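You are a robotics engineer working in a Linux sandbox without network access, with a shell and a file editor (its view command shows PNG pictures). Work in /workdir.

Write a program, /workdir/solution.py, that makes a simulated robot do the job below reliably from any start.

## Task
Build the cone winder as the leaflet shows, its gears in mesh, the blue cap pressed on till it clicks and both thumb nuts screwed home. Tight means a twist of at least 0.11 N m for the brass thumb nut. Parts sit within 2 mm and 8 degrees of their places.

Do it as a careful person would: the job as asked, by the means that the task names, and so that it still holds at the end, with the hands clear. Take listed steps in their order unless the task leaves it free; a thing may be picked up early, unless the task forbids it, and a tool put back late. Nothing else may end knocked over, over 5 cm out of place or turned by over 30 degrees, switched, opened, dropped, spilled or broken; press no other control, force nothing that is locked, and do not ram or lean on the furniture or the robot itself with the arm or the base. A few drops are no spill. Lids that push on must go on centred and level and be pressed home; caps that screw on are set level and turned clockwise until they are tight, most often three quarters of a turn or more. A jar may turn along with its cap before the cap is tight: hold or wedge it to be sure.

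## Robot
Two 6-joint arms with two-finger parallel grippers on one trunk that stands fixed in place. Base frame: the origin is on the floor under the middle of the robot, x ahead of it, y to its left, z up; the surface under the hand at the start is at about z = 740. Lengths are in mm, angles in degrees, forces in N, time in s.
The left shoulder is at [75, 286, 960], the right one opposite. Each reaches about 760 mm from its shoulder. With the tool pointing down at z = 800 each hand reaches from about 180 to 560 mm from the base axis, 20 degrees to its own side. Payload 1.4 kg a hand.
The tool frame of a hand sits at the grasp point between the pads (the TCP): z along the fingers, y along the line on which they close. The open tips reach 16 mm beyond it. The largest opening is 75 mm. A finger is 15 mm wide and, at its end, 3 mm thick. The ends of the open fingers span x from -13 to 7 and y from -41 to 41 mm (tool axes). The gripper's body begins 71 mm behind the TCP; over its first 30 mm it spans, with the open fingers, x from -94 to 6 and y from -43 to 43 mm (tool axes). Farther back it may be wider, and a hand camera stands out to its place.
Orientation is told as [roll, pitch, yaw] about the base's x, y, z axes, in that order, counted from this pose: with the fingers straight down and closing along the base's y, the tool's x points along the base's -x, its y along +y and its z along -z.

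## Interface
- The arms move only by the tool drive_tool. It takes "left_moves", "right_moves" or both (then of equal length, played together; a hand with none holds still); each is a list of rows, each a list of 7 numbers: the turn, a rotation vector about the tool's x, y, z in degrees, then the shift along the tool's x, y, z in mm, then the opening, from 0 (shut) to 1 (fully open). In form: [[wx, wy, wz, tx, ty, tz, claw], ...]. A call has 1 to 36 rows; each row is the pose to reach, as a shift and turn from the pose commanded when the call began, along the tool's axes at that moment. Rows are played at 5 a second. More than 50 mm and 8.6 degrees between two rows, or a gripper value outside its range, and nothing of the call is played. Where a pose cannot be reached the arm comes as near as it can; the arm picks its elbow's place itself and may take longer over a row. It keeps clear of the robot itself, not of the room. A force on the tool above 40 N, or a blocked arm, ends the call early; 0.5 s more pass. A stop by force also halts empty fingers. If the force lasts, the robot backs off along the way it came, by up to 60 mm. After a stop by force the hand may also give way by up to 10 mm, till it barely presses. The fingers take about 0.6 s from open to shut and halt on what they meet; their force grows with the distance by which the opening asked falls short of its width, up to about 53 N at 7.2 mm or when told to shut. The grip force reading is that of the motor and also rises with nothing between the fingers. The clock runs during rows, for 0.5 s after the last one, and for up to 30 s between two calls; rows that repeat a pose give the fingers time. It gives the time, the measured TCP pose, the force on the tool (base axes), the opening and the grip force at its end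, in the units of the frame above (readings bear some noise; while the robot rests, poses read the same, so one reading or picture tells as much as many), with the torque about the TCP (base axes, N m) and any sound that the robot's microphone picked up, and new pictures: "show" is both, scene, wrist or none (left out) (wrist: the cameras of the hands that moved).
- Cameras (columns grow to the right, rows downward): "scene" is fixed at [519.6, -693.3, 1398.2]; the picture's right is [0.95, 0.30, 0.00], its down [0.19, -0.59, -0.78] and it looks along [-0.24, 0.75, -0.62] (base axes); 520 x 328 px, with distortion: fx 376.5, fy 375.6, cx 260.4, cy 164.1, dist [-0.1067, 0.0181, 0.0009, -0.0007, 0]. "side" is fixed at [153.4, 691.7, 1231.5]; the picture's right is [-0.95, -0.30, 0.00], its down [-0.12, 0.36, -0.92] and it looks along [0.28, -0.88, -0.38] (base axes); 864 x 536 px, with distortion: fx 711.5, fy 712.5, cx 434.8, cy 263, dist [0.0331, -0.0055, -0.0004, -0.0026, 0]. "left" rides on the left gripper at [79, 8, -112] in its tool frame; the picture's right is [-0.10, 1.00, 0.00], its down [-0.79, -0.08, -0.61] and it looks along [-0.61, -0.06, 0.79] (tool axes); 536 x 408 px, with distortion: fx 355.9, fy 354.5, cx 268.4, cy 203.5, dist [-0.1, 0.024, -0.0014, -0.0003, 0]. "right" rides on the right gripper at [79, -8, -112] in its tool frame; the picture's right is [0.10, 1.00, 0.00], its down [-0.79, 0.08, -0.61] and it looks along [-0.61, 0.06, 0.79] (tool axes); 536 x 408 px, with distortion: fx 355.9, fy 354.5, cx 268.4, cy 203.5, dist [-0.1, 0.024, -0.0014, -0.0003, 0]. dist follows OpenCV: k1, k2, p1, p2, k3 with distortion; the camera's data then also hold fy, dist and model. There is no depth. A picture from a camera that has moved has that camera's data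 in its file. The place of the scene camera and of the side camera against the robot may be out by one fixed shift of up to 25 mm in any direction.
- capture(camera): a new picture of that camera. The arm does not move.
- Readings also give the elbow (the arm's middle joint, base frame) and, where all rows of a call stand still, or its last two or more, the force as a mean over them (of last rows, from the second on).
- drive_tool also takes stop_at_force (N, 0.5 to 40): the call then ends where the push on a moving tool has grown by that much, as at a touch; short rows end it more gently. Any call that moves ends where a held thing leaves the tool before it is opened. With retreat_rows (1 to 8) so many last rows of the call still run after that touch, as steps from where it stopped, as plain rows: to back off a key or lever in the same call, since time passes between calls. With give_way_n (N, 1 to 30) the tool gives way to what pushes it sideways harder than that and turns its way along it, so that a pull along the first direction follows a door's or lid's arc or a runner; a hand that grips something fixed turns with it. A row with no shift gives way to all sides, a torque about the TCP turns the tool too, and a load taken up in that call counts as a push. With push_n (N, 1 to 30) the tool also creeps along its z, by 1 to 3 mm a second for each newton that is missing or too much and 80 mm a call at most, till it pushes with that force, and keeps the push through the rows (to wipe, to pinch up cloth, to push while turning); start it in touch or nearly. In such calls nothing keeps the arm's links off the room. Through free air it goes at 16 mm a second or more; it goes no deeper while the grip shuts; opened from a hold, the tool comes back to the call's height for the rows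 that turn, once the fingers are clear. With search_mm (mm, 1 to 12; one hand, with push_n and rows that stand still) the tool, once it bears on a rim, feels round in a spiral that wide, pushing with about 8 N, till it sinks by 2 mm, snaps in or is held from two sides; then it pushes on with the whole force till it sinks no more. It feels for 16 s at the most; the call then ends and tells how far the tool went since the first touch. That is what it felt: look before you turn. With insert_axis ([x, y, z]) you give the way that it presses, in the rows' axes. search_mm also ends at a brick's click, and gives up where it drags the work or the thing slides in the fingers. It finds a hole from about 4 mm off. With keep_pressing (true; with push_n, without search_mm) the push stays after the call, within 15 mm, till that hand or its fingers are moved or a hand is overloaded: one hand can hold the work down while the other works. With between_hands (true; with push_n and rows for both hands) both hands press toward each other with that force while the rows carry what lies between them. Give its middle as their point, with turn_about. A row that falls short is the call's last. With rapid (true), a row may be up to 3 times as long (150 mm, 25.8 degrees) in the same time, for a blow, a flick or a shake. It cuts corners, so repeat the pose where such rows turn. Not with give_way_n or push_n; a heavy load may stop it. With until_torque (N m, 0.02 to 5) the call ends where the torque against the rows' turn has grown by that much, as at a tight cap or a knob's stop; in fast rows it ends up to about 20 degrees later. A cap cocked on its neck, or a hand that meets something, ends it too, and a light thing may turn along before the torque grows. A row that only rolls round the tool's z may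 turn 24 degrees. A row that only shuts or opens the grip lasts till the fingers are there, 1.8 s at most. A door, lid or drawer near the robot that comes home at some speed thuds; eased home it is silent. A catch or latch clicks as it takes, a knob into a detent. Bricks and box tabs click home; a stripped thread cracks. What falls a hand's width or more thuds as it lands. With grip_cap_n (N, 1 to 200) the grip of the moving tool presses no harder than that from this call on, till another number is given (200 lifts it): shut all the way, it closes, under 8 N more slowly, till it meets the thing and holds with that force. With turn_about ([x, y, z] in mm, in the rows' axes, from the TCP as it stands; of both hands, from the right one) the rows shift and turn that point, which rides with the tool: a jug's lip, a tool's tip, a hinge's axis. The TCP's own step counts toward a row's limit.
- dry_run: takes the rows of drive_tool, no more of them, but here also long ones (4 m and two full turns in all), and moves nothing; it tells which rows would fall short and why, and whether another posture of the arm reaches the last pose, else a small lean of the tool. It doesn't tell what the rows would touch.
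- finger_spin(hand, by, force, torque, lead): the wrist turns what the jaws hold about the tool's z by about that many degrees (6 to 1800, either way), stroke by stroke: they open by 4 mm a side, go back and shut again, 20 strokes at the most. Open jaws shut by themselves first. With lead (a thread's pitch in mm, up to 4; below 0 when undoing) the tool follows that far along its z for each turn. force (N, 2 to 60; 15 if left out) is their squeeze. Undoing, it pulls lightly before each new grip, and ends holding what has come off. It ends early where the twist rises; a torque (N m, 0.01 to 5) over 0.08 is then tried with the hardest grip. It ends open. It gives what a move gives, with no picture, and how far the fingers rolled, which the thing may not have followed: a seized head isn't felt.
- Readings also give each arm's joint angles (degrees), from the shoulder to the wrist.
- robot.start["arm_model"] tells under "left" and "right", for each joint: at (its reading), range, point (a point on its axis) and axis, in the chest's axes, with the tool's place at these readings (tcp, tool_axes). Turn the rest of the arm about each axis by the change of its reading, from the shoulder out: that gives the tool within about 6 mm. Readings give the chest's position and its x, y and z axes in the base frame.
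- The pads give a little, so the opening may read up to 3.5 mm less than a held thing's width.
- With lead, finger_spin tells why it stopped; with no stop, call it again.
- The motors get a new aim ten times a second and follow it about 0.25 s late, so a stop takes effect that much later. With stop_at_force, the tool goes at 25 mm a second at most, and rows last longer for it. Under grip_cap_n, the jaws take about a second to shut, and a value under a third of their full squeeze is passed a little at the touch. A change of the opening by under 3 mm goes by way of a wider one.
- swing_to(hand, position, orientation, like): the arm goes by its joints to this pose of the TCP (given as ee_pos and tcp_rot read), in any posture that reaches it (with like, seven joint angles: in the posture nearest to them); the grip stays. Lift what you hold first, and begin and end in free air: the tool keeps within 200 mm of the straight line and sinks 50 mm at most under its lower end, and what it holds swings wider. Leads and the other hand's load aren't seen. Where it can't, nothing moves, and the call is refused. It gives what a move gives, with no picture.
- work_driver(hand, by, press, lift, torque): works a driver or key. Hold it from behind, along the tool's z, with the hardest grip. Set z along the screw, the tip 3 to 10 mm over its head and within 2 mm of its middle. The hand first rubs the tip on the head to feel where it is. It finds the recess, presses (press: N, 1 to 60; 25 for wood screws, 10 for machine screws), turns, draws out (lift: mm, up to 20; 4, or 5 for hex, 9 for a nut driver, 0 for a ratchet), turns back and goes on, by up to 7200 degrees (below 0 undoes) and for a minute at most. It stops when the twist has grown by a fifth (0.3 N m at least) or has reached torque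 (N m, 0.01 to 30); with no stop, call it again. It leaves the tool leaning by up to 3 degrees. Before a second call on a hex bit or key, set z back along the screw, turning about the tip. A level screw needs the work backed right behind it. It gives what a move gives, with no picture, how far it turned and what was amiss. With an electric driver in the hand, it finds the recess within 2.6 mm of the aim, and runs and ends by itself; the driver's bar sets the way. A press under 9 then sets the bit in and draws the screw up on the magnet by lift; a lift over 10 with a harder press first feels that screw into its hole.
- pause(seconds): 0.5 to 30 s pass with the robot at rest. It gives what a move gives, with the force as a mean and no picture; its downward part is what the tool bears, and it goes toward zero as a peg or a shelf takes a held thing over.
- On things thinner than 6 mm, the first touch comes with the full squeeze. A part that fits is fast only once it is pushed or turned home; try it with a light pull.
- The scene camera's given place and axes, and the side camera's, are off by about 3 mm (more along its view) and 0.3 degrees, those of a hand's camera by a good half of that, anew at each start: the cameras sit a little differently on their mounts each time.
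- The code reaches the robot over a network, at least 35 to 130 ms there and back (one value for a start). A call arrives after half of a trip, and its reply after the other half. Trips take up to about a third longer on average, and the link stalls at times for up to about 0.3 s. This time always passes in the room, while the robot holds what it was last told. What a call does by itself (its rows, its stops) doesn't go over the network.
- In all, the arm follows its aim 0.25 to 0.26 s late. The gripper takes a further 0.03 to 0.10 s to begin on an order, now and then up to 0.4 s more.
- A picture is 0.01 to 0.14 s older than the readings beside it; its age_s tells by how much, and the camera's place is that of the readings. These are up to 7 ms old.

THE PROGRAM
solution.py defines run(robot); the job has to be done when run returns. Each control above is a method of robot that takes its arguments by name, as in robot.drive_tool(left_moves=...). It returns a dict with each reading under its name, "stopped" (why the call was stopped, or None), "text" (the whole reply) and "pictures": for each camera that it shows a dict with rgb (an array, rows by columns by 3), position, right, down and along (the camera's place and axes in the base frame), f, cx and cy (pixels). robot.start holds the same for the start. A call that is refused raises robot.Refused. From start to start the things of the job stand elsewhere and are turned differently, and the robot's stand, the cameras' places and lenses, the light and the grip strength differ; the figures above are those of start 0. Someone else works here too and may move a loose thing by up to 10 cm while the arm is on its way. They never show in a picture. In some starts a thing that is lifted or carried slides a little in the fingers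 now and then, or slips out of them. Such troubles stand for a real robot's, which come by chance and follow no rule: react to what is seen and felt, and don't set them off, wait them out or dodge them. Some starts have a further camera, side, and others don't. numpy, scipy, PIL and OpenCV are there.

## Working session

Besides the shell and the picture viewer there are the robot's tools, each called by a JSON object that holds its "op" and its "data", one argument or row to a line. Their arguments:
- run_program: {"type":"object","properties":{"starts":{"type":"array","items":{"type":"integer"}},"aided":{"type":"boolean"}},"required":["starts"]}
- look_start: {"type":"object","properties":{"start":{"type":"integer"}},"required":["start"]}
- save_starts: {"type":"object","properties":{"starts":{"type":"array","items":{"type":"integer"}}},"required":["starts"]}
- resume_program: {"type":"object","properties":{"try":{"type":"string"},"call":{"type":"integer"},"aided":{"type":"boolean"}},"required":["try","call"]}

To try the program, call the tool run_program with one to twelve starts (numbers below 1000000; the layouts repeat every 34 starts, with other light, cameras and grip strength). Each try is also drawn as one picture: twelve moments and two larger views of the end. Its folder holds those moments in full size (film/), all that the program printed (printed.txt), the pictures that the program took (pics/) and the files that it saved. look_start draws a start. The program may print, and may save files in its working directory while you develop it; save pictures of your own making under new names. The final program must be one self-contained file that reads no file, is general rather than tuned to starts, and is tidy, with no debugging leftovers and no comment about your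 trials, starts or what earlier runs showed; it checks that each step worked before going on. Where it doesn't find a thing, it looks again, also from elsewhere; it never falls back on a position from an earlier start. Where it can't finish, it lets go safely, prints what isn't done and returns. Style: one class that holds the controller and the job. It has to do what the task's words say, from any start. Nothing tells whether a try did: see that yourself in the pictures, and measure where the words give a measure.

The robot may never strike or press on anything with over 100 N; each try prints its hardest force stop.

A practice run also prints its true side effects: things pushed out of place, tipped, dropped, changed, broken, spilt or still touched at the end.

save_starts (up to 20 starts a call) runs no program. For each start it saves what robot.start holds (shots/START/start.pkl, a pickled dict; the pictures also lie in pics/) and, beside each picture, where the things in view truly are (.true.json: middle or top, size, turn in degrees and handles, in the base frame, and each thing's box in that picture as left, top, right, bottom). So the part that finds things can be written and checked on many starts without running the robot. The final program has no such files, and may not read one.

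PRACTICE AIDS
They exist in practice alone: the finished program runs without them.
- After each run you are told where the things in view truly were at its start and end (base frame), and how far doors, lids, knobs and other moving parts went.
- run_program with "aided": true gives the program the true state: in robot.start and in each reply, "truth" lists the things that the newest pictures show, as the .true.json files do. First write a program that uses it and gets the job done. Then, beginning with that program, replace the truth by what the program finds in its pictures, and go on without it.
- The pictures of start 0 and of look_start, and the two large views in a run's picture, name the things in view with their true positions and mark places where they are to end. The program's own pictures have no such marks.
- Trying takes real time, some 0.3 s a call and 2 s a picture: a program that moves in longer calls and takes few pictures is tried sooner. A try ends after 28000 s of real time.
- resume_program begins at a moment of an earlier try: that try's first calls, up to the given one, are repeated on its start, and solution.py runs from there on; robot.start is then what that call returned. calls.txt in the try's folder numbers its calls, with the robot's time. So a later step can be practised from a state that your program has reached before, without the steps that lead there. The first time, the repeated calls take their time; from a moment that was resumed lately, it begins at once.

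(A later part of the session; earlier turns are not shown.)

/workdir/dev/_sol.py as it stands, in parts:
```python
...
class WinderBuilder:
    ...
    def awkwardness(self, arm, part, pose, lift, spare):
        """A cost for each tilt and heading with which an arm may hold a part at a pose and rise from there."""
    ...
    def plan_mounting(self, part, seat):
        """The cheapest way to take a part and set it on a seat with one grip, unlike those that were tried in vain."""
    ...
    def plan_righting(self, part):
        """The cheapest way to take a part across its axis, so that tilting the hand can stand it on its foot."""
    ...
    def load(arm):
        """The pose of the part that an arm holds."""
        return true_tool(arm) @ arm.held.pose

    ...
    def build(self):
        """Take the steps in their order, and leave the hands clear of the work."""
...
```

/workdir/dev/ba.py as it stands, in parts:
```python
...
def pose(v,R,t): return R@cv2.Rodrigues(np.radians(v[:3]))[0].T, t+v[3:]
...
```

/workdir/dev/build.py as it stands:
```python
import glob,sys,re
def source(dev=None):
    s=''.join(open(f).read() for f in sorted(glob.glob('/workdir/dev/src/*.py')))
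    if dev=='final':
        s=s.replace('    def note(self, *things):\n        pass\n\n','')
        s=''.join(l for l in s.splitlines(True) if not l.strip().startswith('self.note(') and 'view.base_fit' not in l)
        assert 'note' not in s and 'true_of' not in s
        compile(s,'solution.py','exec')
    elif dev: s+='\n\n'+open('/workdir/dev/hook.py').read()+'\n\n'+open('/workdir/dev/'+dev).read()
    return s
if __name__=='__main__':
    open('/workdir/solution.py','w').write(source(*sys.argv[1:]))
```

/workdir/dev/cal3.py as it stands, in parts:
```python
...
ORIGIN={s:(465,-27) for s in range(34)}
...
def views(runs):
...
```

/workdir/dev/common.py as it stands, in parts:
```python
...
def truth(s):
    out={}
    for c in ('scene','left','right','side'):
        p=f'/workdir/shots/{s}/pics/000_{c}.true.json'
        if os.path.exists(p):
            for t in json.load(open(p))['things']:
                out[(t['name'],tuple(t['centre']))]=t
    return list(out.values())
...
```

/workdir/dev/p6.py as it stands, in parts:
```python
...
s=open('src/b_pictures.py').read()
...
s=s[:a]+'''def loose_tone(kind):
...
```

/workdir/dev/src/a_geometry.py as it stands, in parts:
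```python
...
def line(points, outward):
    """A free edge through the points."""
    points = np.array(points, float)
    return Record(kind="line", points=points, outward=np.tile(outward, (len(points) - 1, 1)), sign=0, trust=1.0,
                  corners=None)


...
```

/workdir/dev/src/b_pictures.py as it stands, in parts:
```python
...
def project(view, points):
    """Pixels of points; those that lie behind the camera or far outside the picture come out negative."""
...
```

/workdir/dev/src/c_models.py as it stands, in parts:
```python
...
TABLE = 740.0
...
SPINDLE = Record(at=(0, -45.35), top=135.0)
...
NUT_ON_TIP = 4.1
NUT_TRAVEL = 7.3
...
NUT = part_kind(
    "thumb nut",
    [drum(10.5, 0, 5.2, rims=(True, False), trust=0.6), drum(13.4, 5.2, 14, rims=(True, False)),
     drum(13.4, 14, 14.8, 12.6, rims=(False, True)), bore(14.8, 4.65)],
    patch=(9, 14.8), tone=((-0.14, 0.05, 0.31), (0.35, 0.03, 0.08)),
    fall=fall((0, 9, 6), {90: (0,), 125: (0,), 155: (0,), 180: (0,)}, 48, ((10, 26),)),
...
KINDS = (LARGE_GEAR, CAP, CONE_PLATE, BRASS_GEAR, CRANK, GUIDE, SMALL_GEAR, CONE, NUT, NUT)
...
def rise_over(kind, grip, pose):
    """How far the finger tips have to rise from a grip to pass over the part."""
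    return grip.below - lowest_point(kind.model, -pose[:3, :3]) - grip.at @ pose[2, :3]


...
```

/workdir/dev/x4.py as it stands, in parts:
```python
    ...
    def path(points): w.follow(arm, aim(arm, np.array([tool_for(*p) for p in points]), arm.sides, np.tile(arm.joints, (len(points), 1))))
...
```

```bash
cd /workdir/dev; cp final_v2.py ../solution.py; cat > t23.py <<'EOF'
import sys,time
import build,numpy as np,pickle
open('/workdir/dev/_sol.py','w').write(build.source())
import _sol
from _sol import *
sys.modules['solution']=_sol
np.set_printoptions(precision=1,suppress=True,linewidth=250)
class U(pickle.Unpickler):
    def find_class(s,m,n):
        if hasattr(_sol,n) and not m.startswith('numpy'): return getattr(_sol,n)
        return super().find_class(m,n)
def world(run,name):
    w=WinderBuilder.__new__(WinderBuilder); w.__dict__.update(U(open('/workdir/runs/%s/ck_%s.pkl'%(run,name),'rb')).load())
    for p,k in zip(w.parts,KINDS): p.kind=k
    return w
if __name__=='__main__':
    w=world('040_start123','nut_over_the_crank')
    for p in w.parts: print(p.kind.name,p.seated,None if p.pose is None else p.pose[:3,3])
    part=[p for p in w.parts if p.kind is NUT and not p.seated][0]
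    seat=w.seat(SPINDLE,SPINDLE.top-NUT_ON_TIP,sinks=NUT_TRAVEL)
    pl=w.plan_mounting(part,seat); print(pl.cost,pl.arm.side,pl.tilt,pl.first,pl.last)
    for arm in w.arms:
        a=w.awkwardness(arm,part,part.pose,rise_over(NUT,NUT.grip,part.pose)+25,12)
        b=w.awkwardness(arm,part,seat.pose,TABLE+seat.top+14-seat.pose[2,3],5)
        print(arm.side,'take',a.min(1),'put',b.min(1))
    pl=w.plan_righting(part); print(pl.cost,pl.arm.side,pl.tilt,pl.first,pl.last)
EOF
OMP_NUM_THREADS=1 python t23.py; sed -n 95,215p src/c_models.py
```

```text
large gear True [463.2  30.6 755.9]
blue cap True [463.2 -30.1 775.4]
cone plate True [463.2 -68.1 790. ]
brass gear True [463.2 -30.1 755.9]
crank True [463.2  30.6 790. ]
yarn guide False [ 396.2 -294.8  739.8]
small gear True [463.2 -68.1 755.9]
cone True [463.2 -68.1 802.1]
thumb nut True [463.2  30.6 803.5]
thumb nut False [ 648.1 -145.2  740. ]
101.24842666707023 right 30.0 -12.0 0.0
right take [600. 600. 600. 600. 600. 400. 100. 200. 100. 200.] put [0.1 0.8 0.4 0.  0.1 0.1 0.1 0.1 0.2 0.2]
left take [400.4 400.4 400.4 400.4 400.4 400.4 400.4 400.4 400.4 400. ] put [400.  599.3 600.  600.  201.5   1.3   0.4   0.1   0.2   0.2]
204.00341589677097 right 35.0 12.0 12.0
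    grip=grip(52, 3), period=90, yaws=np.arange(0, 90, 10))
CAP = part_kind(
    "blue cap", [drum(8.87, 0, 12), bore(12, through=False)],
    patch=(4, 12.8), tone=((-0.2, -0.45, -0.72), (0.3, 0.07, 0.08)),
    fall=fall((0, 6, 3), {88: (0,), 135: (0,), 180: (0,)}, 50, ((6, 17.8),)),
    grip=grip(17.8, 3), period=0, least=0.5)
CONE = part_kind(
    "cone", [drum(20.15, 0, 12.4, rims=(True, False)), drum(20.15, 12.4, 60, 12.1, rims=(False, True)), bore(60, 4.7)],
    patch=(6, 35), tone=((0.03, 0.035, 0.065), (0.25, 0.035, 0.03)),
    fall=fall((0, 27, 7), {85: (0,), 99: (0,), 180: (0,)}, 38, ((8, 40),)),
    grip=grip(40, 3), period=0)
NUT = part_kind(
    "thumb nut",
    [drum(10.5, 0, 5.2, rims=(True, False), trust=0.6), drum(13.4, 5.2, 14, rims=(True, False)),
     drum(13.4, 14, 14.8, 12.6, rims=(False, True)), bore(14.8, 4.65)],
    patch=(9, 14.8), tone=((-0.14, 0.05, 0.31), (0.35, 0.03, 0.08)),
    fall=fall((0, 9, 6), {90: (0,), 125: (0,), 155: (0,), 180: (0,)}, 48, ((10, 26),)),
    grip=grip(26, 4), period=0)
GUIDE = part_kind(
    "yarn guide",
    [block(14.8, 10.8, 0, 17.7), drum(5.3, 17.7, 75, rims=(True, False)), block(9.5, 3.5, 75, 93.5, trust=0.0)],
    patch=(9, 17), tone=((-0.62, -0.29, -0.21), (0.2, 0.05, 0.04)),
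    fall=fall((0, 35, 2), {82: (0, 90), 95: (0, 90)}, 24, ((38, 10.4), (50, 10.4), (62, 10.4))),
    grip=grip(10.4, 42, yaws=(-8, 0, 8, 172, 180, 188)), period=180, yaws=np.arange(0, 180, 10), least=0.5)
KINDS = (LARGE_GEAR, CAP, CONE_PLATE, BRASS_GEAR, CRANK, GUIDE, SMALL_GEAR, CONE, NUT, NUT)
# What the hands keep clear of: the robot's own slab, mast and shoulders and, counted from the winder's base,
# the other kit on its left and the slanting leaflet behind it.
TRUNK = shape(block(120, 435, 0, 882, at=(52, 0)), drum(60, 882, 1400),
              *[drum(75, 882, 1020, at=(75, y)) for y in (-286, 286)])
SURROUNDINGS = shape(block(105, 200, 0, 43, at=(0, 480)),
                     *[block(100, 400, 0, high, at=(235 + 0.85 * high, 0)) for high in (20, 60, 100, 140)])


# ---------------------------------------------------------------- the hand

PAD = np.array([1.4, 0.0, 10.0])
WIDEST = 75.0
FINGERS_DOWN = np.diag([-1.0, 1.0, -1.0])


def finger_outline(gap):
    """The silhouette of both fingers, as the hand's own camera sees them."""
    back = np.array([[6.8, 2.76, 13], [6.8, 5.06, 0], [6.8, 6.96, -11], [6.8, 9.24, -17], [6.8, 20.56, -44]])
    front = np.array([[-14, -0.27, 4], [-26, 0.38, -10], [-42, 1.73, -26]])
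    tip = np.array([[6.8, 0.5, 14.43], [6.8, 1.7, 14.43]])
    return shape(*[line((points + [0, gap / 2, 0]) * [1, side, 1], np.array(outward) * [1, side, 1])
                   for side in (-1, 1)
                   for points, outward in ((back, (0, 1, 0)), (front, (0, -1, 0)), (tip, (0, 0, 1)))])


def box_corners(xs, ys, zs):
    return np.array([(x, y, z) for x in xs for y in ys for z in zs], float)


def hand_hulls(gap):
    """The fingers and the palm, in the tool's frame."""
    finger = np.array([[6.8, 0, 16], [6.8, 2.3, 16], [-4, 0, 16], [-4, 2.3, 16], [6.8, 0, -10], [6.8, 23.5, -48],
                       [6.8, 23.5, -62], [6.8, 3, -62], [-45, 2, -28], [-45, 3, -62], [-45, 15, -62]])
    fingers = [(finger + [0, gap / 2, 0]) * [1, side, 1] for side in (-1, 1)]
    return [hull(points) for points in (*fingers, box_corners((-94, 8), (-50, 50), (-58, -100)))]


def hand_points(gap):
    """Points on the hand's surface in the tool's frame: those of the fingers and those of its body."""
    fingers = []
    for z in np.linspace(16, -62, 17):
        front = np.interp(z, (-58, -43, -30, -20, 0, 16), (-94, -67, -47, -35, -17, -4))
        thick = np.interp(z, (-48, -12, 0, 16), (23.5, 7.2, 5.0, 2.3))
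        share = np.linspace(0, 1, int((6.8 - front) / 8) + 3)
        fingers += [(6.8 + (front - 6.8) * k, thick + (min(thick, 5 + 8 * (z < -50)) - thick) * k, z) for k in share]
        fingers += [(6.8, 0, z), (front, 0, z), (6.8, thick / 2, z)]
    fingers = np.vstack([(np.array(fingers) + [0, gap / 2, 0]) * [1, side, 1] for side in (-1, 1)])
    across = np.linspace(-43, 43, 13)
    body = [box_corners((7, -4, -15, -75, -85, -94), across, [-62]), box_corners(range(-69, -15, 7), across, [-71]),
            box_corners((7, -94), across, (-80, -101)), box_corners((-20, -45, -70), (-43, 43), (-85, -101)),
            box_corners((-15, -73, -125), (-29, 0, 29), (-140, -190)), box_corners(range(0, 70, 10), [0], [-120]),
            box_corners((68, 88, 108), (-22, 0, 22), (-104, -122, -142))]
    return fingers, np.vstack(body)


def hand_pose(point, yaw, tilt):
    """The tool's pose with the pads' middle at a point, heading along yaw and the fingers tilted outward."""
    axes = turn([0, 0, yaw]) @ turn([0, -tilt, 0]) @ FINGERS_DOWN
    return frame(np.asarray(point, float) - axes @ PAD, axes)


def grip_pose(grip, pose, yaw, tilt):
    """The tool's pose that holds a part which rests at a pose."""
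    lowest = 6 * np.cos(np.radians(tilt)) + 5.4 * np.sin(np.radians(abs(tilt)))
    return hand_pose(carry(pose, grip.at) + [0, 0, lowest - grip.below], yaw, tilt)


def rise_over(kind, grip, pose):
    """How far the finger tips have to rise from a grip to pass over the part."""
    return grip.below - lowest_point(kind.model, -pose[:3, :3]) - grip.at @ pose[2, :3]


def squeezed(pose, grip):
    """Where a part at a pose in the tool's frame comes to lie when the fingers shut on it."""
    point, axis = carry(pose, grip.at), pose[:3, 2]
    return frame(point * [1, 0, 1], turn(np.degrees(np.cross(axis, axis * [1, 0, 1])))) @ frame(-point) @ pose


def crowding(room):
    """A cost that grows as the room round the hand shrinks; above 100 it doesn't fit."""
    return np.interp(room, (-3, 0, 2, 5, 12), (200, 30, 8, 2.5, 0))


def toppling(kind, lean):
    """A cost for letting a part go at a lean."""
    return np.interp(lean, (0, kind.fall.tips_at / 2, kind.fall.tips_at, 90, 100, 180), (0, 2, 32, 30, 46, 75))


def heading_of(tool):
    return np.degrees(np.arctan2(-tool[0, 1], tool[1, 1]))


def tilt_of(tool):
    return np.degrees(np.arctan2(-tool[..., 2, 0], -tool[..., 2, 2]))
```

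```bash
cd /workdir/dev; sed -n 1,12p ../runs/040_start123/log.txt | cut -c1-200; cat sheet.py; python sheet.py 040_start123 3,4,5,6; grep -n "BENCH" src/*.py; cat src/b_pictures.py | sed -n '/^def search_part/,$p'; sed -n '/^def search_table/,/^def /p' src/*.py
```

```text
[3 4/7]   look 1 r [ 376.6 -127.6  959.3] h19.5 t8.9 base True 0.81 144 [-4.   7.   2.9 -0.2 -1.2  6.8] sd [0.3 0.3 0.6]
[6 13/16]   look 2 l [388.9  55.8 963.5] h-37.0 t9.5 base True 0.76 136 [ 3.3 -9.5  1.7 -1.6  0.   2.2] sd [0.3 0.3 0.6]
[8 33/41]   look 3 l [290.4 128.  948.5] h-34.1 t0.1 base True 0.75 19 [-0.3  0.5 -0.6  0.2 -0.1 -0.3] sd [0.6 0.4 0.9]
[11 45/55]   look 4 r [ 326.8 -210.2  941.7] h17.3 t-4.7 base True 0.83 96 [-5.3  3.3  0.7  0.6  0.2 -0. ] sd [0.4 0.5 0.6]
[13 48/60]   look 5 r [ 428.  -247.   954.2] h6.8 t5.2 base True 0.74 102 [-2.4 -2.2 -1.5 -0.2 -0.1  0.2] sd [0.2 0.4 0.5]
[15 51/63]   look 6 r [270.6 -60.3 945.5] h35.3 t-0.7 base True 0.81 96 [ 2.6  0.9  0.6  0.4 -0.1 -0.1] sd [0.4 0.2 0.6]
[18 57/69]   look 7 l [419.8 162.4 963.1] h-19.4 t10.4 base True 0.71 132 [-1.   1.5 -2.   0.5  0.1  0.1] sd [0.2 0.4 0.5]
[20 60/72]   look 8 l [265.7  14.9 954. ] h-35.1 t4.3 base True 0.82 106 [ 0.4 -0.4  1.9 -0.1 -0.3  0. ] sd [0.4 0.2 0.5]
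[23 66/78]   look 9 r [ 431.9 -142.8  969.7] h21.7 t15.1 base True 0.76 130 [ 0.2 -1.4 -0.5 -0.1  0.1 -0.1] sd [0.2 0.2 0.4]
[23 66/78] CHECKPOINT survey
[23 66/78] STEP small gear
[23 66/80] plan small gear right 15.00 0.00 0.00 1.02
import cv2,numpy as np,sys
d=sys.argv[1]; ks=[int(k) for k in sys.argv[2].split(',')]; y0,y1,x0,x1=[int(v) for v in sys.argv[3].split(',')] if len(sys.argv)>3 else (300,816,330,750)
z=float(sys.argv[4]) if len(sys.argv)>4 else 1
ims=[]
for k in ks:
    im=cv2.resize(cv2.imread('/workdir/runs/%s/v%03d.jpg'%(d,k))[y0:y1,x0:x1],None,fx=z,fy=z,interpolation=cv2.INTER_AREA); cv2.putText(im,str(k),(3,20),0,.7,(0,0,255),2); ims.append(im)
n=max(1,min(len(ims),1750//ims[0].shape[1]))
while len(ims)%n: ims.append(ims[0]*0)
cv2.imwrite('/workdir/view/t.png',np.vstack([np.hstack(ims[i:i+n]) for i in range(0,len(ims),n)]))
src/b_pictures.py:157:        points = table_grid(*middle_and_half(BENCH), 8)
src/b_pictures.py:222:    found = [result for kind in kinds for result in search_part(view, kind, *middle_and_half(BENCH), blockers, 4)]
src/b_pictures.py:311:            for pose, _, _ in candidates(view, BASE, *middle_and_half(BENCH), stances, 6)]
src/c_models.py:4:BENCH = ((205, 720), (-440, 300))
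src/e_job.py:559:            middle = np.clip(place + step, *np.transpose(BENCH))
def search_part(view, kind, middle, half, blockers=(), count=3):
    """Fits of a part that stands on the table within a rectangle, the best first."""
    stances = [upright(yaw=yaw) for yaw in kind.yaws]
    found = []
    for pose, miss, _ in candidates(view, kind, middle, half, stances, count):
        slack = np.linalg.norm(view.eye[:3, 3] - pose[:3, 3]) / 300
        result = fit(view, kind.model, pose, spread_of(6, 6, 3 * slack, slack, slack, 8), (4, 3, 2, 2), blockers)
        result.kind, result.score = kind, result.support * min(1, 0.3 + result.share) - 0.008 * miss
        found.append(result)
    return sorted(found, key=lambda result: -result.score)


def search_table(view, kinds, blockers):
    """Sightings of parts anywhere on the table. Of two at one place, the one that explains more edges stays."""
    found = [result for kind in kinds for result in search_part(view, kind, *middle_and_half(BENCH), blockers, 4)]
    return [one for one in found if one.score > one.kind.least and not any(
        np.linalg.norm(offset(one.pose, other.pose)[:2]) < 18
        and other.count * other.support ** 2 > one.count * one.support ** 2 for other in found)]


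def resting_ways(kind):
    """The turns in which a fallen part may rest, in groups that have its core at one height."""
    size = np.linalg.norm(kind.model.corners - kind.fall.core, axis=1).max()
    spins = kind.yaws[::len(kind.yaws) // 12 + 1] if kind.model.solids[0].kind == "teeth" or kind is CRANK else (0,)
    ways = [(0, 0, kind.yaws)] + [(lean, spin, np.linspace(0, 360, int(size * lean / 80) + 6, endpoint=False))
                                  for lean in (20, 40, 60) if lean < 1.3 * kind.fall.tips_at for spin in spins[:12]]
    for lean, spins in kind.fall.lies.items():
        around = kind.yaws if lean == 180 else np.linspace(0, 360, int(1.5 * size) + 6, endpoint=False)
        ways += [(lean, spin, around) for spin in spins]
    return [[turn([0, 0, yaw]) @ turn([0, lean, 0]) @ turn([0, 0, spin]) for yaw in around]
            for lean, spin, around in ways]


def loose_tone(kind):
    return kind.tone[0], kind.tone[1] * [1.6, 1.3, 1.3]


def tone_share(view, kind, pose, blockers):
    """The share of a part's visible body that has the part's colour."""
    solids = [solid.corners for solid in kind.model.solids if solid.corners is not None and solid.trust]
    points = carry(pose, np.vstack([corners.mean(0) + (corners - corners.mean(0)) * 0.7 for corners in solids]))
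    points = points[visible(view, points, blockers)]
    if len(points) < 5:
        return 0.0
    mean, spread = loose_tone(kind)
    colours = sample(tones(view), project(view, points)[:, None])[:, 0]
    return np.exp(-np.square((colours - mean) / spread).sum(1) / 10).mean()


def known_scene(view, things):
    """The hulls of known things (shapes with their poses), and the edges that they show in a view."""
    hulls = [placed(model.hulls, pose) for model, pose in things]
    seen = [sight(view, model, pose, sum(hulls[:k] + hulls[k + 1:], []), apart=2.0)
            for k, (model, pose) in enumerate(things)]
    return Record(hulls=sum(hulls, []), pixels=np.vstack([one.pixels for one in seen]),
                  normals=np.vstack([one.normals for one in seen]))


def judge(view, kind, result, scene):
    """Score a fit by its colour and by those of its edges that no known thing explains."""
    seen = sight(view, kind.model, result.pose, scene.hulls)
    explained = ((np.linalg.norm(seen.pixels[:, None] - scene.pixels, axis=2) < 2)
                 & (np.abs(seen.normals @ scene.normals.T) > 0.9)).any(1)
    support = result.support * (1 - seen.weight @ explained / max(seen.weight.sum(), 1))
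    colour = np.clip((tone_share(view, kind, result.pose, scene.hulls) - 0.3) / 0.45, 0, 1)
    result.score = support * min(1, 0.3 + result.share) * colour
    result.evidence = seen.weight.sum() * (support * colour - 0.25)
    return result


def fit_fallen(view, kind, pose, level, scene):
    """Fit a part that rests with its lowest point near a level, and may lean more or less than in the given pose."""
    for reaches in ((6, 4), (3, 2, 2)):
        ray = carry(pose, kind.fall.core) - view.eye[:3, 3]
        lift = level - pose[2, 3] - lowest_point(kind.model, pose[:3, :3])
        pose = frame(ray * lift / min(ray[2], -0.5 * np.linalg.norm(ray))) @ pose
        spread = spread_about(pose, carry(pose, kind.fall.core), spread_of(6, 6, 1.5, 7, 7, 7))
        result = fit(view, kind.model, pose, spread + depth_spread(view, pose, 2), reaches, scene.hulls)
        pose = result.pose
    result.level = level
    return judge(view, kind, result, scene)


def search_fallen(view, kind, grounds, scene, count=40):
    """Fits of a part that may rest in any way on rectangles (middle, half, level), the best first."""
    found = []
    for ways in resting_ways(kind):
        height = kind.fall.core @ ways[0][2] - lowest_point(kind.model, ways[0])
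        for middle, half, level in grounds:
            lift = level - TABLE + height
            body = Record(model=kind.model, patch=(kind.fall.radius, lift), tone=loose_tone(kind), grain=2.0)
            stances = [frame((0, 0, lift), axes) @ frame(-kind.fall.core) for axes in ways]
            found += [(score, pose, level)
                      for pose, _, score in candidates(view, body, middle, half, stances, 4, scene.hulls)]
    found.sort(key=lambda candidate: -candidate[0])
    return sorted((fit_fallen(view, kind, pose, level, scene) for _, pose, level in found[:count]),
                  key=lambda result: -result.evidence)


def search_base(view):
    """The best fit of the base anywhere on the table, for a camera that may be several degrees off."""
    stances = [upright((0, 0, lift), yaw) for yaw in (-6, -3, 0, 3, 6) for lift in (-24, -12, 0, 12, 24)]
    fits = [fit(view, BASE.model, pose, spread_of(20, 20, 20, 4, 4, 4), (12, 8, 6, 4, 3, 2))
            for pose, _, _ in candidates(view, BASE, *middle_and_half(BENCH), stances, 6)]
    return max(fits, key=lambda result: result.support * result.count, default=None)


def middle_and_half(bounds):
    return np.mean(bounds, axis=1), np.ptp(bounds, axis=1) / 2


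def search_table(view, kinds, blockers):
    """Sightings of parts anywhere on the table. Of two at one place, the one that explains more edges stays."""
    found = [result for kind in kinds for result in search_part(view, kind, *middle_and_half(BENCH), blockers, 4)]
    return [one for one in found if one.score > one.kind.least and not any(
        np.linalg.norm(offset(one.pose, other.pose)[:2]) < 18
        and other.count * other.support ** 2 > one.count * one.support ** 2 for other in found)]


def resting_ways(kind):
```

View /workdir/view/t.png

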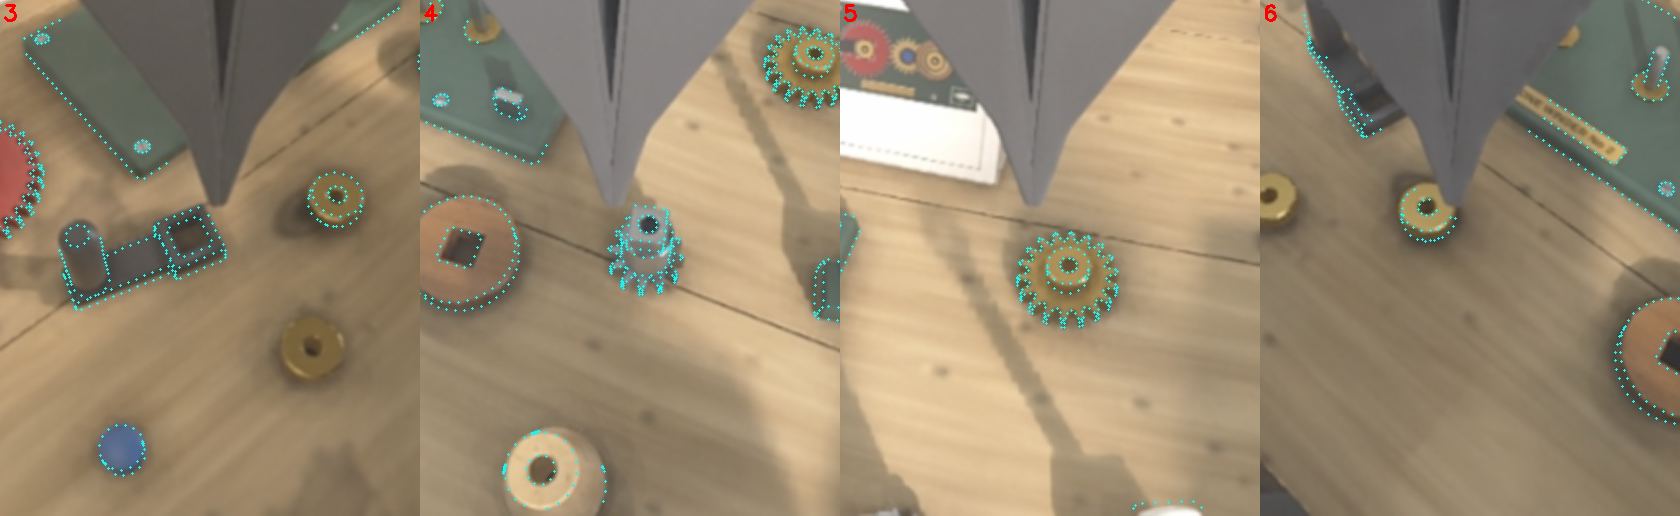

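```bash
cd /workdir/dev; python sheet.py 040_start123 1,2 0,816,0,1072 0.8; cat > t24.py <<'EOF'
from cal3 import *
import collections
rel=collections.defaultdict(list); ab=[]
for s in range(34):
    o=np.array(ORIGIN[s])
    for t in truth(s):
        if t['name'] in KINDS: rel[t['name']].append(np.array(t['centre'][:2])-o); ab.append(t['centre'][:2])
for k,v in rel.items(): print(k,np.min(v,0),np.max(v,0))
print(np.min(ab,0),np.max(ab,0)); print(sorted(set((round(a),round(b)) for a,b in [ORIGIN[s] for s in range(34)])))
EOF
OMP_NUM_THREADS=1 python t24.py
```

```text
large gear wheel [-16. 173.] [ 72. 211.]
brass gear wheel [   4. -229.] [ 106. -149.]
small gear wheel [ -85. -221.] [  41. -141.]
crank handle [-225.   59.] [-39. 219.]
cone plate [-201. -126.] [-96.  20.]
winding cone [-220. -246.] [ -37. -131.]
yarn guide [-201. -288.] [  52. -106.]
brass thumb nut [-222.  -51.] [-43. 138.]
blue cap [-230.   44.] [-92. 252.]
[ 235. -363.] [630. 225.]
[(465, -77), (465, -27), (515, -77), (515, -27), (565, -127), (565, -27)]
```

View /workdir/view/t.png

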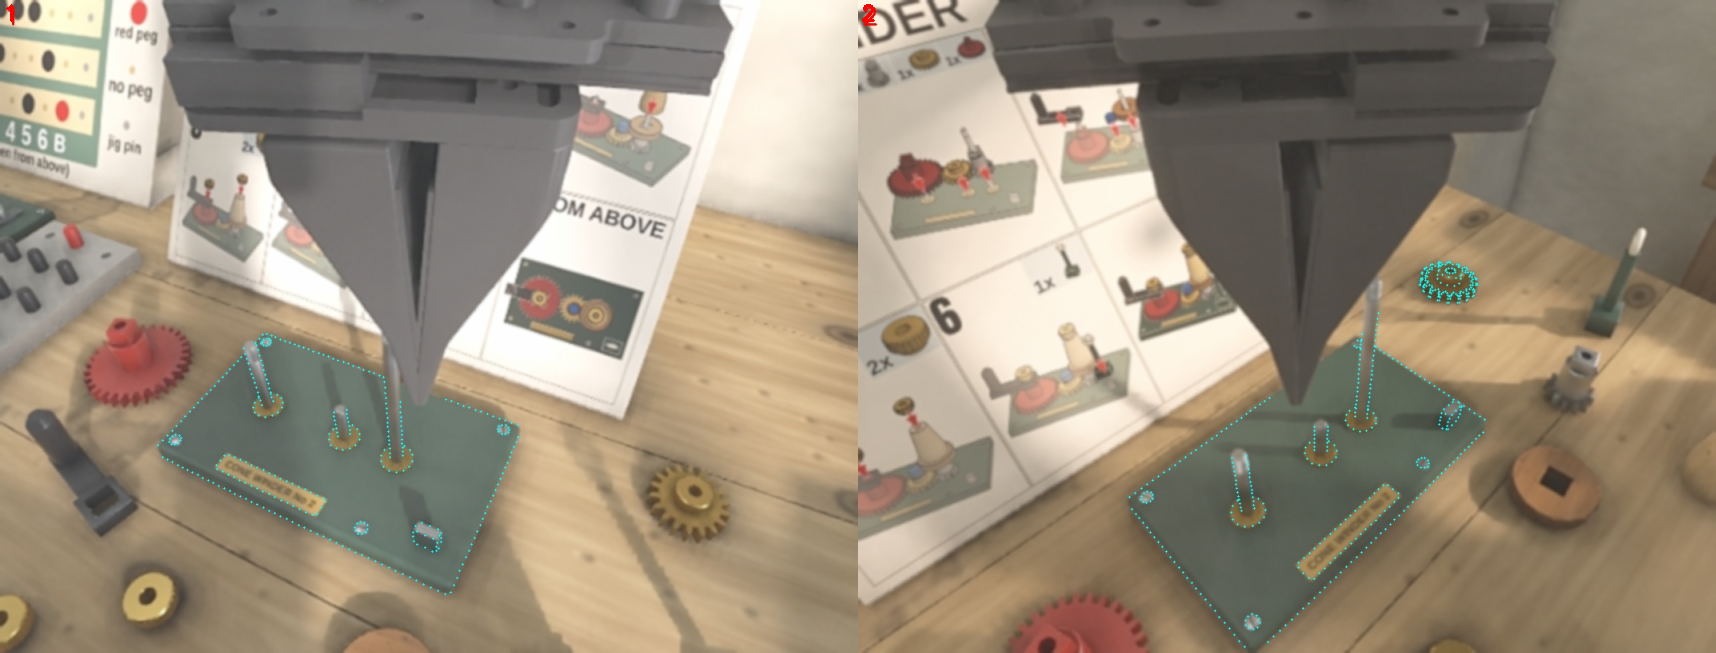

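```bash
cd /workdir/dev; sed -n '/^def block/,/^def /p;/^def hull/,/^def /p;/^def placed/,/^def /p;/^def hidden/,/^def /p;/^def visible/,/^def /p;/^def candidates/,/^def /p;/^def project/,/^def /p;/^def distance_over/,/^def /p' src/[a-c]*.py; sed -n 1,12p src/c_models.py; cat replay.py | head -40
```

```text
def hull(points):
    """Half spaces, as rows (normal, offset), whose meet is the convex hull of the points."""
    return np.unique(ConvexHull(points).equations.round(4), axis=0)


def prism(foot, top, low, high):
def block(half_x, half_y, low, high, at=(0, 0), rounded=False, sign=0, trust=1.0):
    """An upright box. A rounded one shows no edges but its silhouette."""
    outline = np.array(at, float) + np.array([[1, -1], [1, 1], [-1, 1], [-1, -1]]) * [half_x, half_y]
    return Record(kind="block", half=np.array([half_x, half_y]), at=np.array(at, float), outline=outline, low=low,
                  high=high, rounded=rounded, sign=sign, trust=trust, corners=prism(outline, outline, low, high))


def teeth(count, flank, high):
def hidden(points, eye, hulls, skin=0.0):
    """Which of the points have one of the hulls, grown by skin, between them and the eye."""
    covered = np.zeros(len(points), bool)
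    for planes in hulls:
        near = points @ planes[:, :3].T + planes[:, 3] - skin
        far = planes[:, :3] @ eye + planes[:, 3] - skin
        close = ~((near > 0) & (far > 0)).any(1)
        if close.any():
            near = near[close]
            crossing = near / np.where(np.abs(near - far) < 1e-9, 1e-9, near - far)
            covered[close] |= np.where(near > 0, crossing, 0).max(1) < np.where(far > 0, crossing, 1).min(1)
    return covered


def edges(model, eye, spacing):
def placed(hulls, pose):
    """Hulls of a shape, taken to where the shape stands."""
    back = inverse(pose)
    return [planes @ back for planes in hulls]


def distance_to(model, points, under=False):
def distance_over(model, points):
    return distance_to(model, points, under=True)


def lowest_point(model, axes):
def project(view, points):
    """Pixels of points; those that lie behind the camera or far outside the picture come out negative."""
    local = (points - view.eye[:3, 3].astype(points.dtype)) @ view.eye[:3, :3].astype(points.dtype)
    depth = np.maximum(local[..., 2], 1e-3)
    x, y = np.clip(local[..., 0] / depth, -2, 2), np.clip(local[..., 1] / depth, -2, 2)
    fx, fy, cx, cy, k1, k2, p1, p2 = view.lens
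    square = x * x + y * y
    gain = 1 + square * (k1 + k2 * square)
    u = fx * (x * gain + 2 * p1 * x * y + p2 * (square + 2 * x * x)) + cx
    v = fy * (y * gain + 2 * p2 * x * y + p1 * (square + 2 * y * y)) + cy
    return np.where((square < 2)[..., None], np.stack([u, v], -1), -1000)


def in_picture(view, pixels, margin=3):
def visible(view, points, blockers=()):
    shown = in_picture(view, project(view, points))
    shown[shown] = ~hidden(points[shown], view.eye[:3, 3], [*view.blockers, *blockers])
    return shown


def sample(image, pixels, method=cv2.INTER_LINEAR):
def candidates(view, kind, middle, half, stances, count, blockers=()):
    """Poses in a rectangle of the table where colour and outline suggest a part, with colour misses and scores."""
    step = kind.grain * np.clip(np.linalg.norm(view.eye[:3, 3] - [*middle, TABLE]) / view.lens[0], 0.5, 1.0)
    places = table_grid(middle, half, step)
    places = places[visible(view, places + [0, 0, kind.patch[1]])]
    if not len(places):
        return []
    misses = tone_miss(view, kind, places)
    likely = np.argsort(misses)[:min(int((misses < 25).sum()), 150000 // len(stances))]
    likely = likely[~hidden(places[likely] + [0, 0, kind.patch[1]], view.eye[:3, 3], blockers)]
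    places, misses = places[likely], misses[likely]
    scores = np.zeros((len(places), len(stances)))
    cells = np.unique(places[:, :2] // 70, axis=0, return_inverse=True)[1].ravel()
    for cell in np.unique(cells):
        inside = cells == cell
        centre = places[inside].mean(0)
        for column, stance in enumerate(stances):
            scores[inside, column] = match(view, kind.model, frame(centre) @ stance, places[inside] - centre)
    best = scores.max(1, initial=-1) - 0.005 * misses
    found = []
    while len(found) < count and best.max(initial=0) > 0:
        index = np.argmax(best)
        found.append((frame(places[index]) @ stances[np.argmax(scores[index])], misses[index], best[index]))
        best[np.linalg.norm(places - places[index], axis=1) < 12] = -1
    return found


def search_part(view, kind, middle, half, blockers=(), count=3):
# ---------------------------------------------------------------- the winder

TABLE = 740.0
BENCH = ((205, 720), (-440, 300))
PLATE = 13.7
LEFT_SHAFT = Record(at=(0, 53.3), top=74.6)
MIDDLE_SHAFT = Record(at=(0, -7.33), top=44.2)
SPINDLE = Record(at=(0, -45.35), top=135.0)
TAB = Record(at=(-42.1, -86.15), top=29.0)
SHAFTS = (LEFT_SHAFT, MIDDLE_SHAFT, SPINDLE)
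WASHER = 15.3
GEAR_SEAT = 15.9
"""replay.py RUN: feed logged replies to that run's solution, and dump its views with the truth."""
import sys,os,pickle,importlib.util,tempfile,numpy as np
run=sys.argv[1]; d='/workdir/runs/'+run
spec=importlib.util.spec_from_file_location('sol',d+'/solution.py'); sol=importlib.util.module_from_spec(spec); sys.modules['sol']=sol; spec.loader.exec_module(sol)
start,log=pickle.load(open(d+'/log.pkl','rb'))
class Fake:
    Refused=Exception
    def __init__(s): s.start=start; s.i=0
    def __getattr__(s,n):
        def call(**kw):
            name,k,r=log[s.i]; s.i+=1; assert name==n,(name,n,s.i); return r
        return call
os.chdir(tempfile.mkdtemp()); out=[]
def flush(s):
    v,s.pending=s.pending,None
    if v is None: return
    out.append(dict(n=s.count,smooth=v.smooth.astype(np.float16),lens=v.lens,eye=v.eye,tool=v.tool,gap=v.gap,side=v.arm.side,on_base=v.on_base,base=s.base,truth=s.truth,blockers=v.blockers,
      parts=[(p.kind.name,p.pose) for p in s.parts],held=(v.arm.held.part.kind.name,v.tool@v.arm.held.pose) if v.arm.held else None))
sol.Dev.flush=flush
sol.run(Fake()); print(len(out),len(log)); pickle.dump(out,open(d+'/views.pkl','wb'))
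```

```bash
cd /workdir/dev; cat > t25.py <<'EOF'
from t23 import *
import glob
V=U(open('/workdir/runs/040_start123/views.pkl','rb')).load()
def ray(v,u):   # u in the 1.6x rotated picture
    px=np.array([535-(u[0]/1.6-0.25),407-(u[1]/1.6-0.25)]); fx,fy,cx,cy,k1,k2,p1,p2=v['lens']
    q=cv2.undistortPoints(px[None,None],np.array([[fx,0,cx],[0,fy,cy],[0,0,1.]]),np.array([k1,k2,p1,p2]))[0,0]
    return v['eye'][:3,3],v['eye'][:3,:3]@[*q,1]
def ground(v,u):
    o,d=ray(v,u); return o+d*(740-o[2])/d[2]
b=V[1]['base']; print(b[:3,3])
for u in [(624,417),(170,262)]: print(ground(V[0],u)-b[:3,3])
for u in [(0,601),(400,357)]: print(ground(V[1],u)-b[:3,3])
EOF
OMP_NUM_THREADS=1 python t25.py; ls ../runs | grep -c start; ls ../runs/036_start102 | head -30 | tr '\n' ' '
```

```text
[463.2 -22.7 740. ]
[ 106.  -170.2    0. ]
[108.5 253.    0. ]
[117.1 257.7   0. ]
[104.  -42.4   0. ]
118
calls.txt ck_blue_cap.pkl ck_brass_gear.pkl ck_cone.pkl ck_cone_plate.pkl ck_crank's_turn.pkl ck_crank.pkl ck_large_gear.pkl ck_nut_over_the_cone.pkl ck_nut_over_the_crank.pkl ck_small_gear.pkl ck_survey.pkl ck_yarn_guide.pkl film film.png log.pkl log.txt pics printed.txt solution.py v001.jpg v002.jpg v003.jpg v004.jpg v005.jpg v006.jpg v007.jpg v008.jpg v009.jpg v010.jpg 
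```

```bash
cd /workdir/dev; cat > t26.py <<'EOF'
from t23 import *
import glob,os
seen={}
for d in sorted(glob.glob('/workdir/runs/03[3-6]_*'))+sorted(glob.glob('/workdir/runs/040_*')):
    if not os.path.exists(d+'/views.pkl'): continue
    V=U(open(d+'/views.pkl','rb')).load()
    if len(V)<20 or V[0]['n']!=1: continue
    b=V[8]['base'][:3,3]; key=(round((b[0]-15)/50),round((b[1]+27)/50))
    seen.setdefault(key,[]).append((d,V))
ims=[]
for key,l in sorted(seen.items()):
  for d,V in l[:2]:
    b=V[8]['base'][:3,3]; v=V[4]
    best=None
    for v in (V[0],):
        im=cv2.resize(cv2.imread(d+'/v%03d.jpg'%v['n'])[::-1,::-1],None,fx=.5,fy=.5)
        X,Y=np.meshgrid(np.arange(260,-60,-1.),np.arange(300,-300,-1.),indexing='ij')
        pts=np.stack([X,Y,0*X],-1)+v['base'][:3,3]
        px=project(Record(eye=v['eye'],lens=v['lens']),pts).astype(np.float32)
        r=cv2.remap(im,px[...,0],px[...,1],cv2.INTER_LINEAR)
        for x in (100,135): cv2.line(r,(0,260-x),(600,260-x),(0,0,255),1)
        for y in (-170,): cv2.line(r,(300-y,0),(300-y,320),(255,0,0),1)
        cv2.putText(r,'%s %d %d'%(d[-3:],b[0],b[1]),(3,310),0,.7,(0,0,255),2); ims.append(r)
while len(ims)%3: ims.append(ims[0]*0)
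cv2.imwrite('/workdir/view/t.png',np.vstack([np.hstack(ims[i:i+3]) for i in range(0,len(ims),3)]))
EOF
OMP_NUM_THREADS=1 python t26.py
```

```text
Traceback (most recent call last):
  File "/workdir/dev/t26.py", line 18, in <module>
    pts=np.stack([X,Y,0*X],-1)+v['base'][:3,3]
                               ~~~~~~~~~^^^^^^
TypeError: 'NoneType' object is not subscriptable
```

View /workdir/view/t.png

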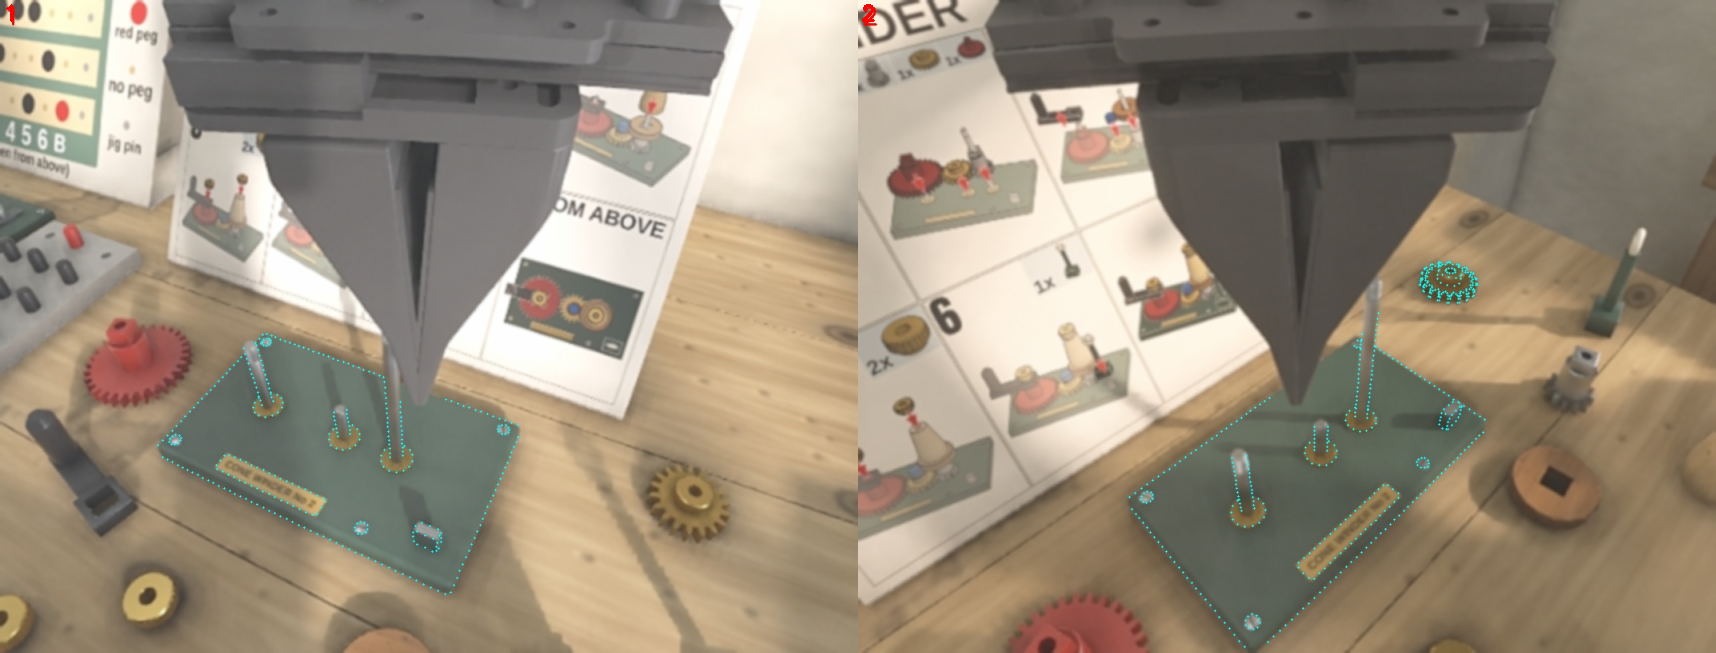

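```bash
cd /workdir/dev; sed -i "s/    for v in (V\[0\],):/    for v in ([x for x in V if x['on_base']][0],):/" t26.py; OMP_NUM_THREADS=1 python t26.py
```

```text
(no output)
```

View /workdir/view/t.png

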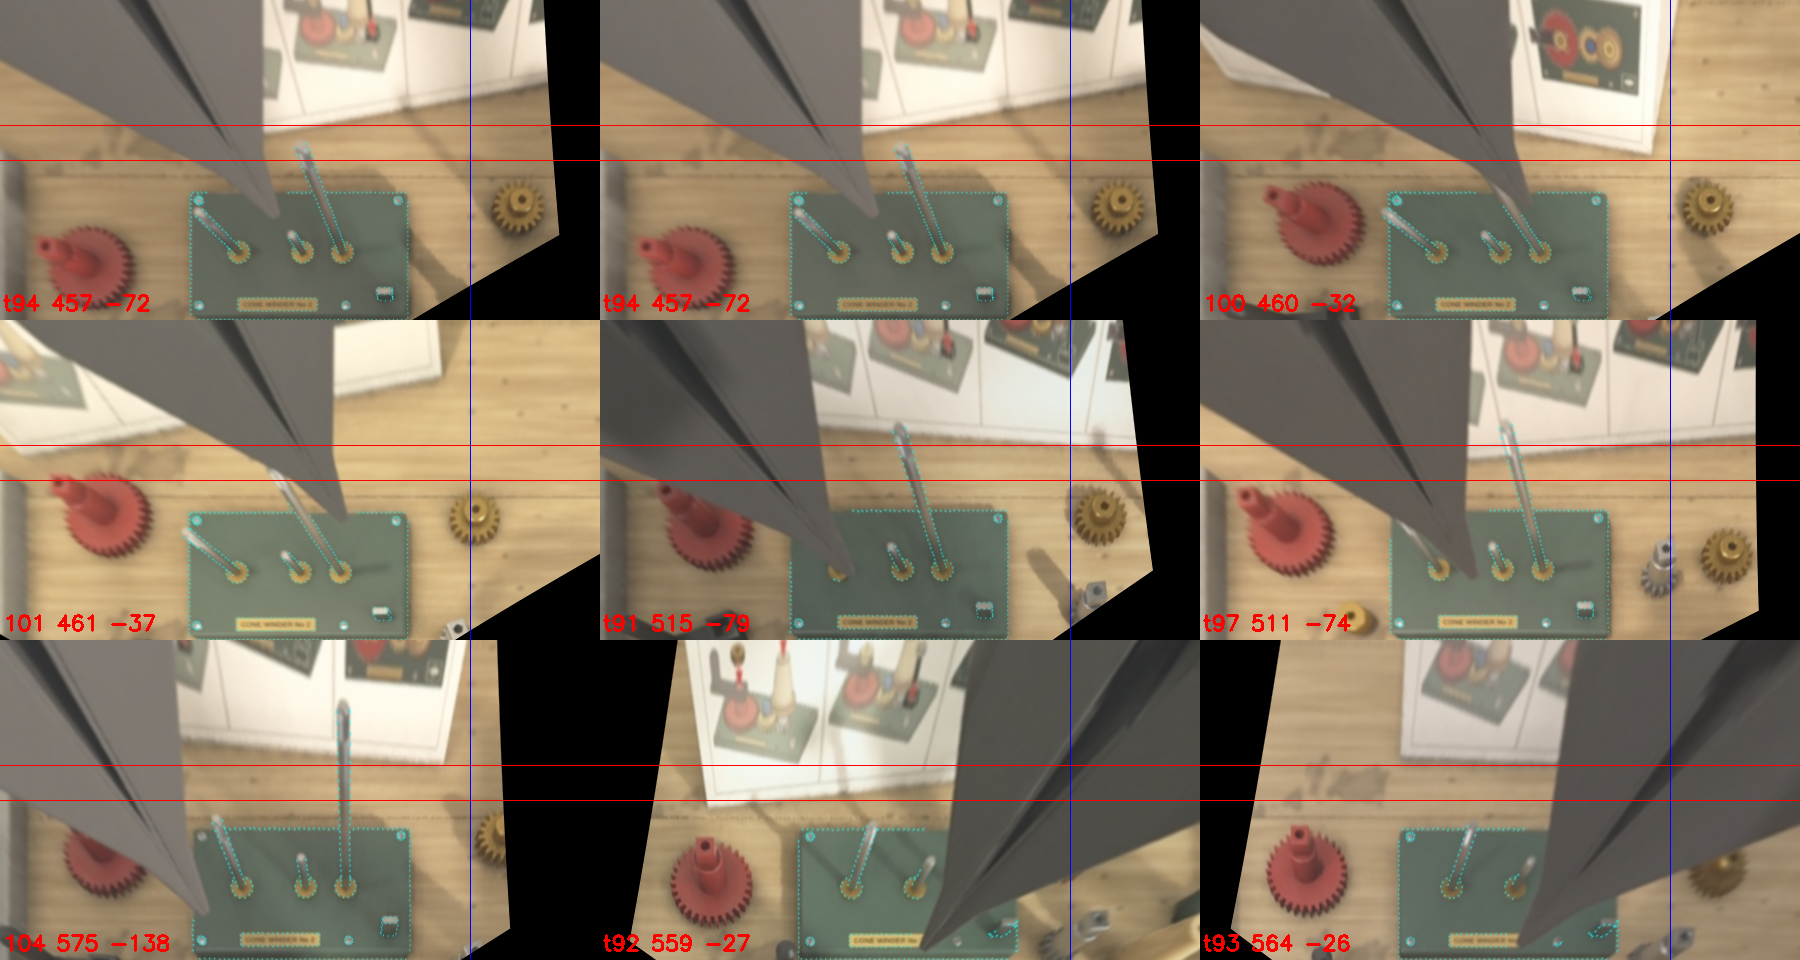

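```bash
cd /workdir/dev; cat > t27.py <<'EOF'
from t23 import *
import glob,os,re
from common import truth
NAMES={'small gear':'small gear wheel','brass gear':'brass gear wheel','large gear':'large gear wheel','crank':'crank handle','cone plate':'cone plate','blue cap':'blue cap','cone':'winding cone','thumb nut':'brass thumb nut','yarn guide':'yarn guide'}
n=0
for f in sorted(glob.glob('/workdir/runs/*/ck_survey.pkl')):
    run=f.split('/')[-2]; s=int(run.split('start')[1])
    try: w=world(run,'survey')
    except Exception as e: print(run,e); continue
    n+=1; T=truth(s%34); bad=[]
    for p in w.parts:
        if p.pose is None: bad.append((p.kind.name,None)); continue
        d=min(np.linalg.norm(np.array(t['centre'][:2])-p.pose[:2,3]) for t in T if t['name']==NAMES[p.kind.name])
        if d>45: bad.append((p.kind.name,(p.pose[:2,3]-w.base[:2,3]).round().tolist(),round(d)))
    looks=sum('look' in l for l in open(f.replace('ck_survey.pkl','log.txt')).read().split('CHECKPOINT survey')[0].split('\n'))
    if bad or looks>9: print(run,looks,bad)
print(n)
EOF
OMP_NUM_THREADS=1 python t27.py
```

```text
023_start42 10 []
023_start43 10 [('brass gear', None), ('thumb nut', [39.0, -167.0], 290)]
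023_start49 5 [('crank', [-93.0, 287.0], 77)]
033_start101 10 []
040_start123 9 [('thumb nut', [185.0, -122.0], 353)]
99
```

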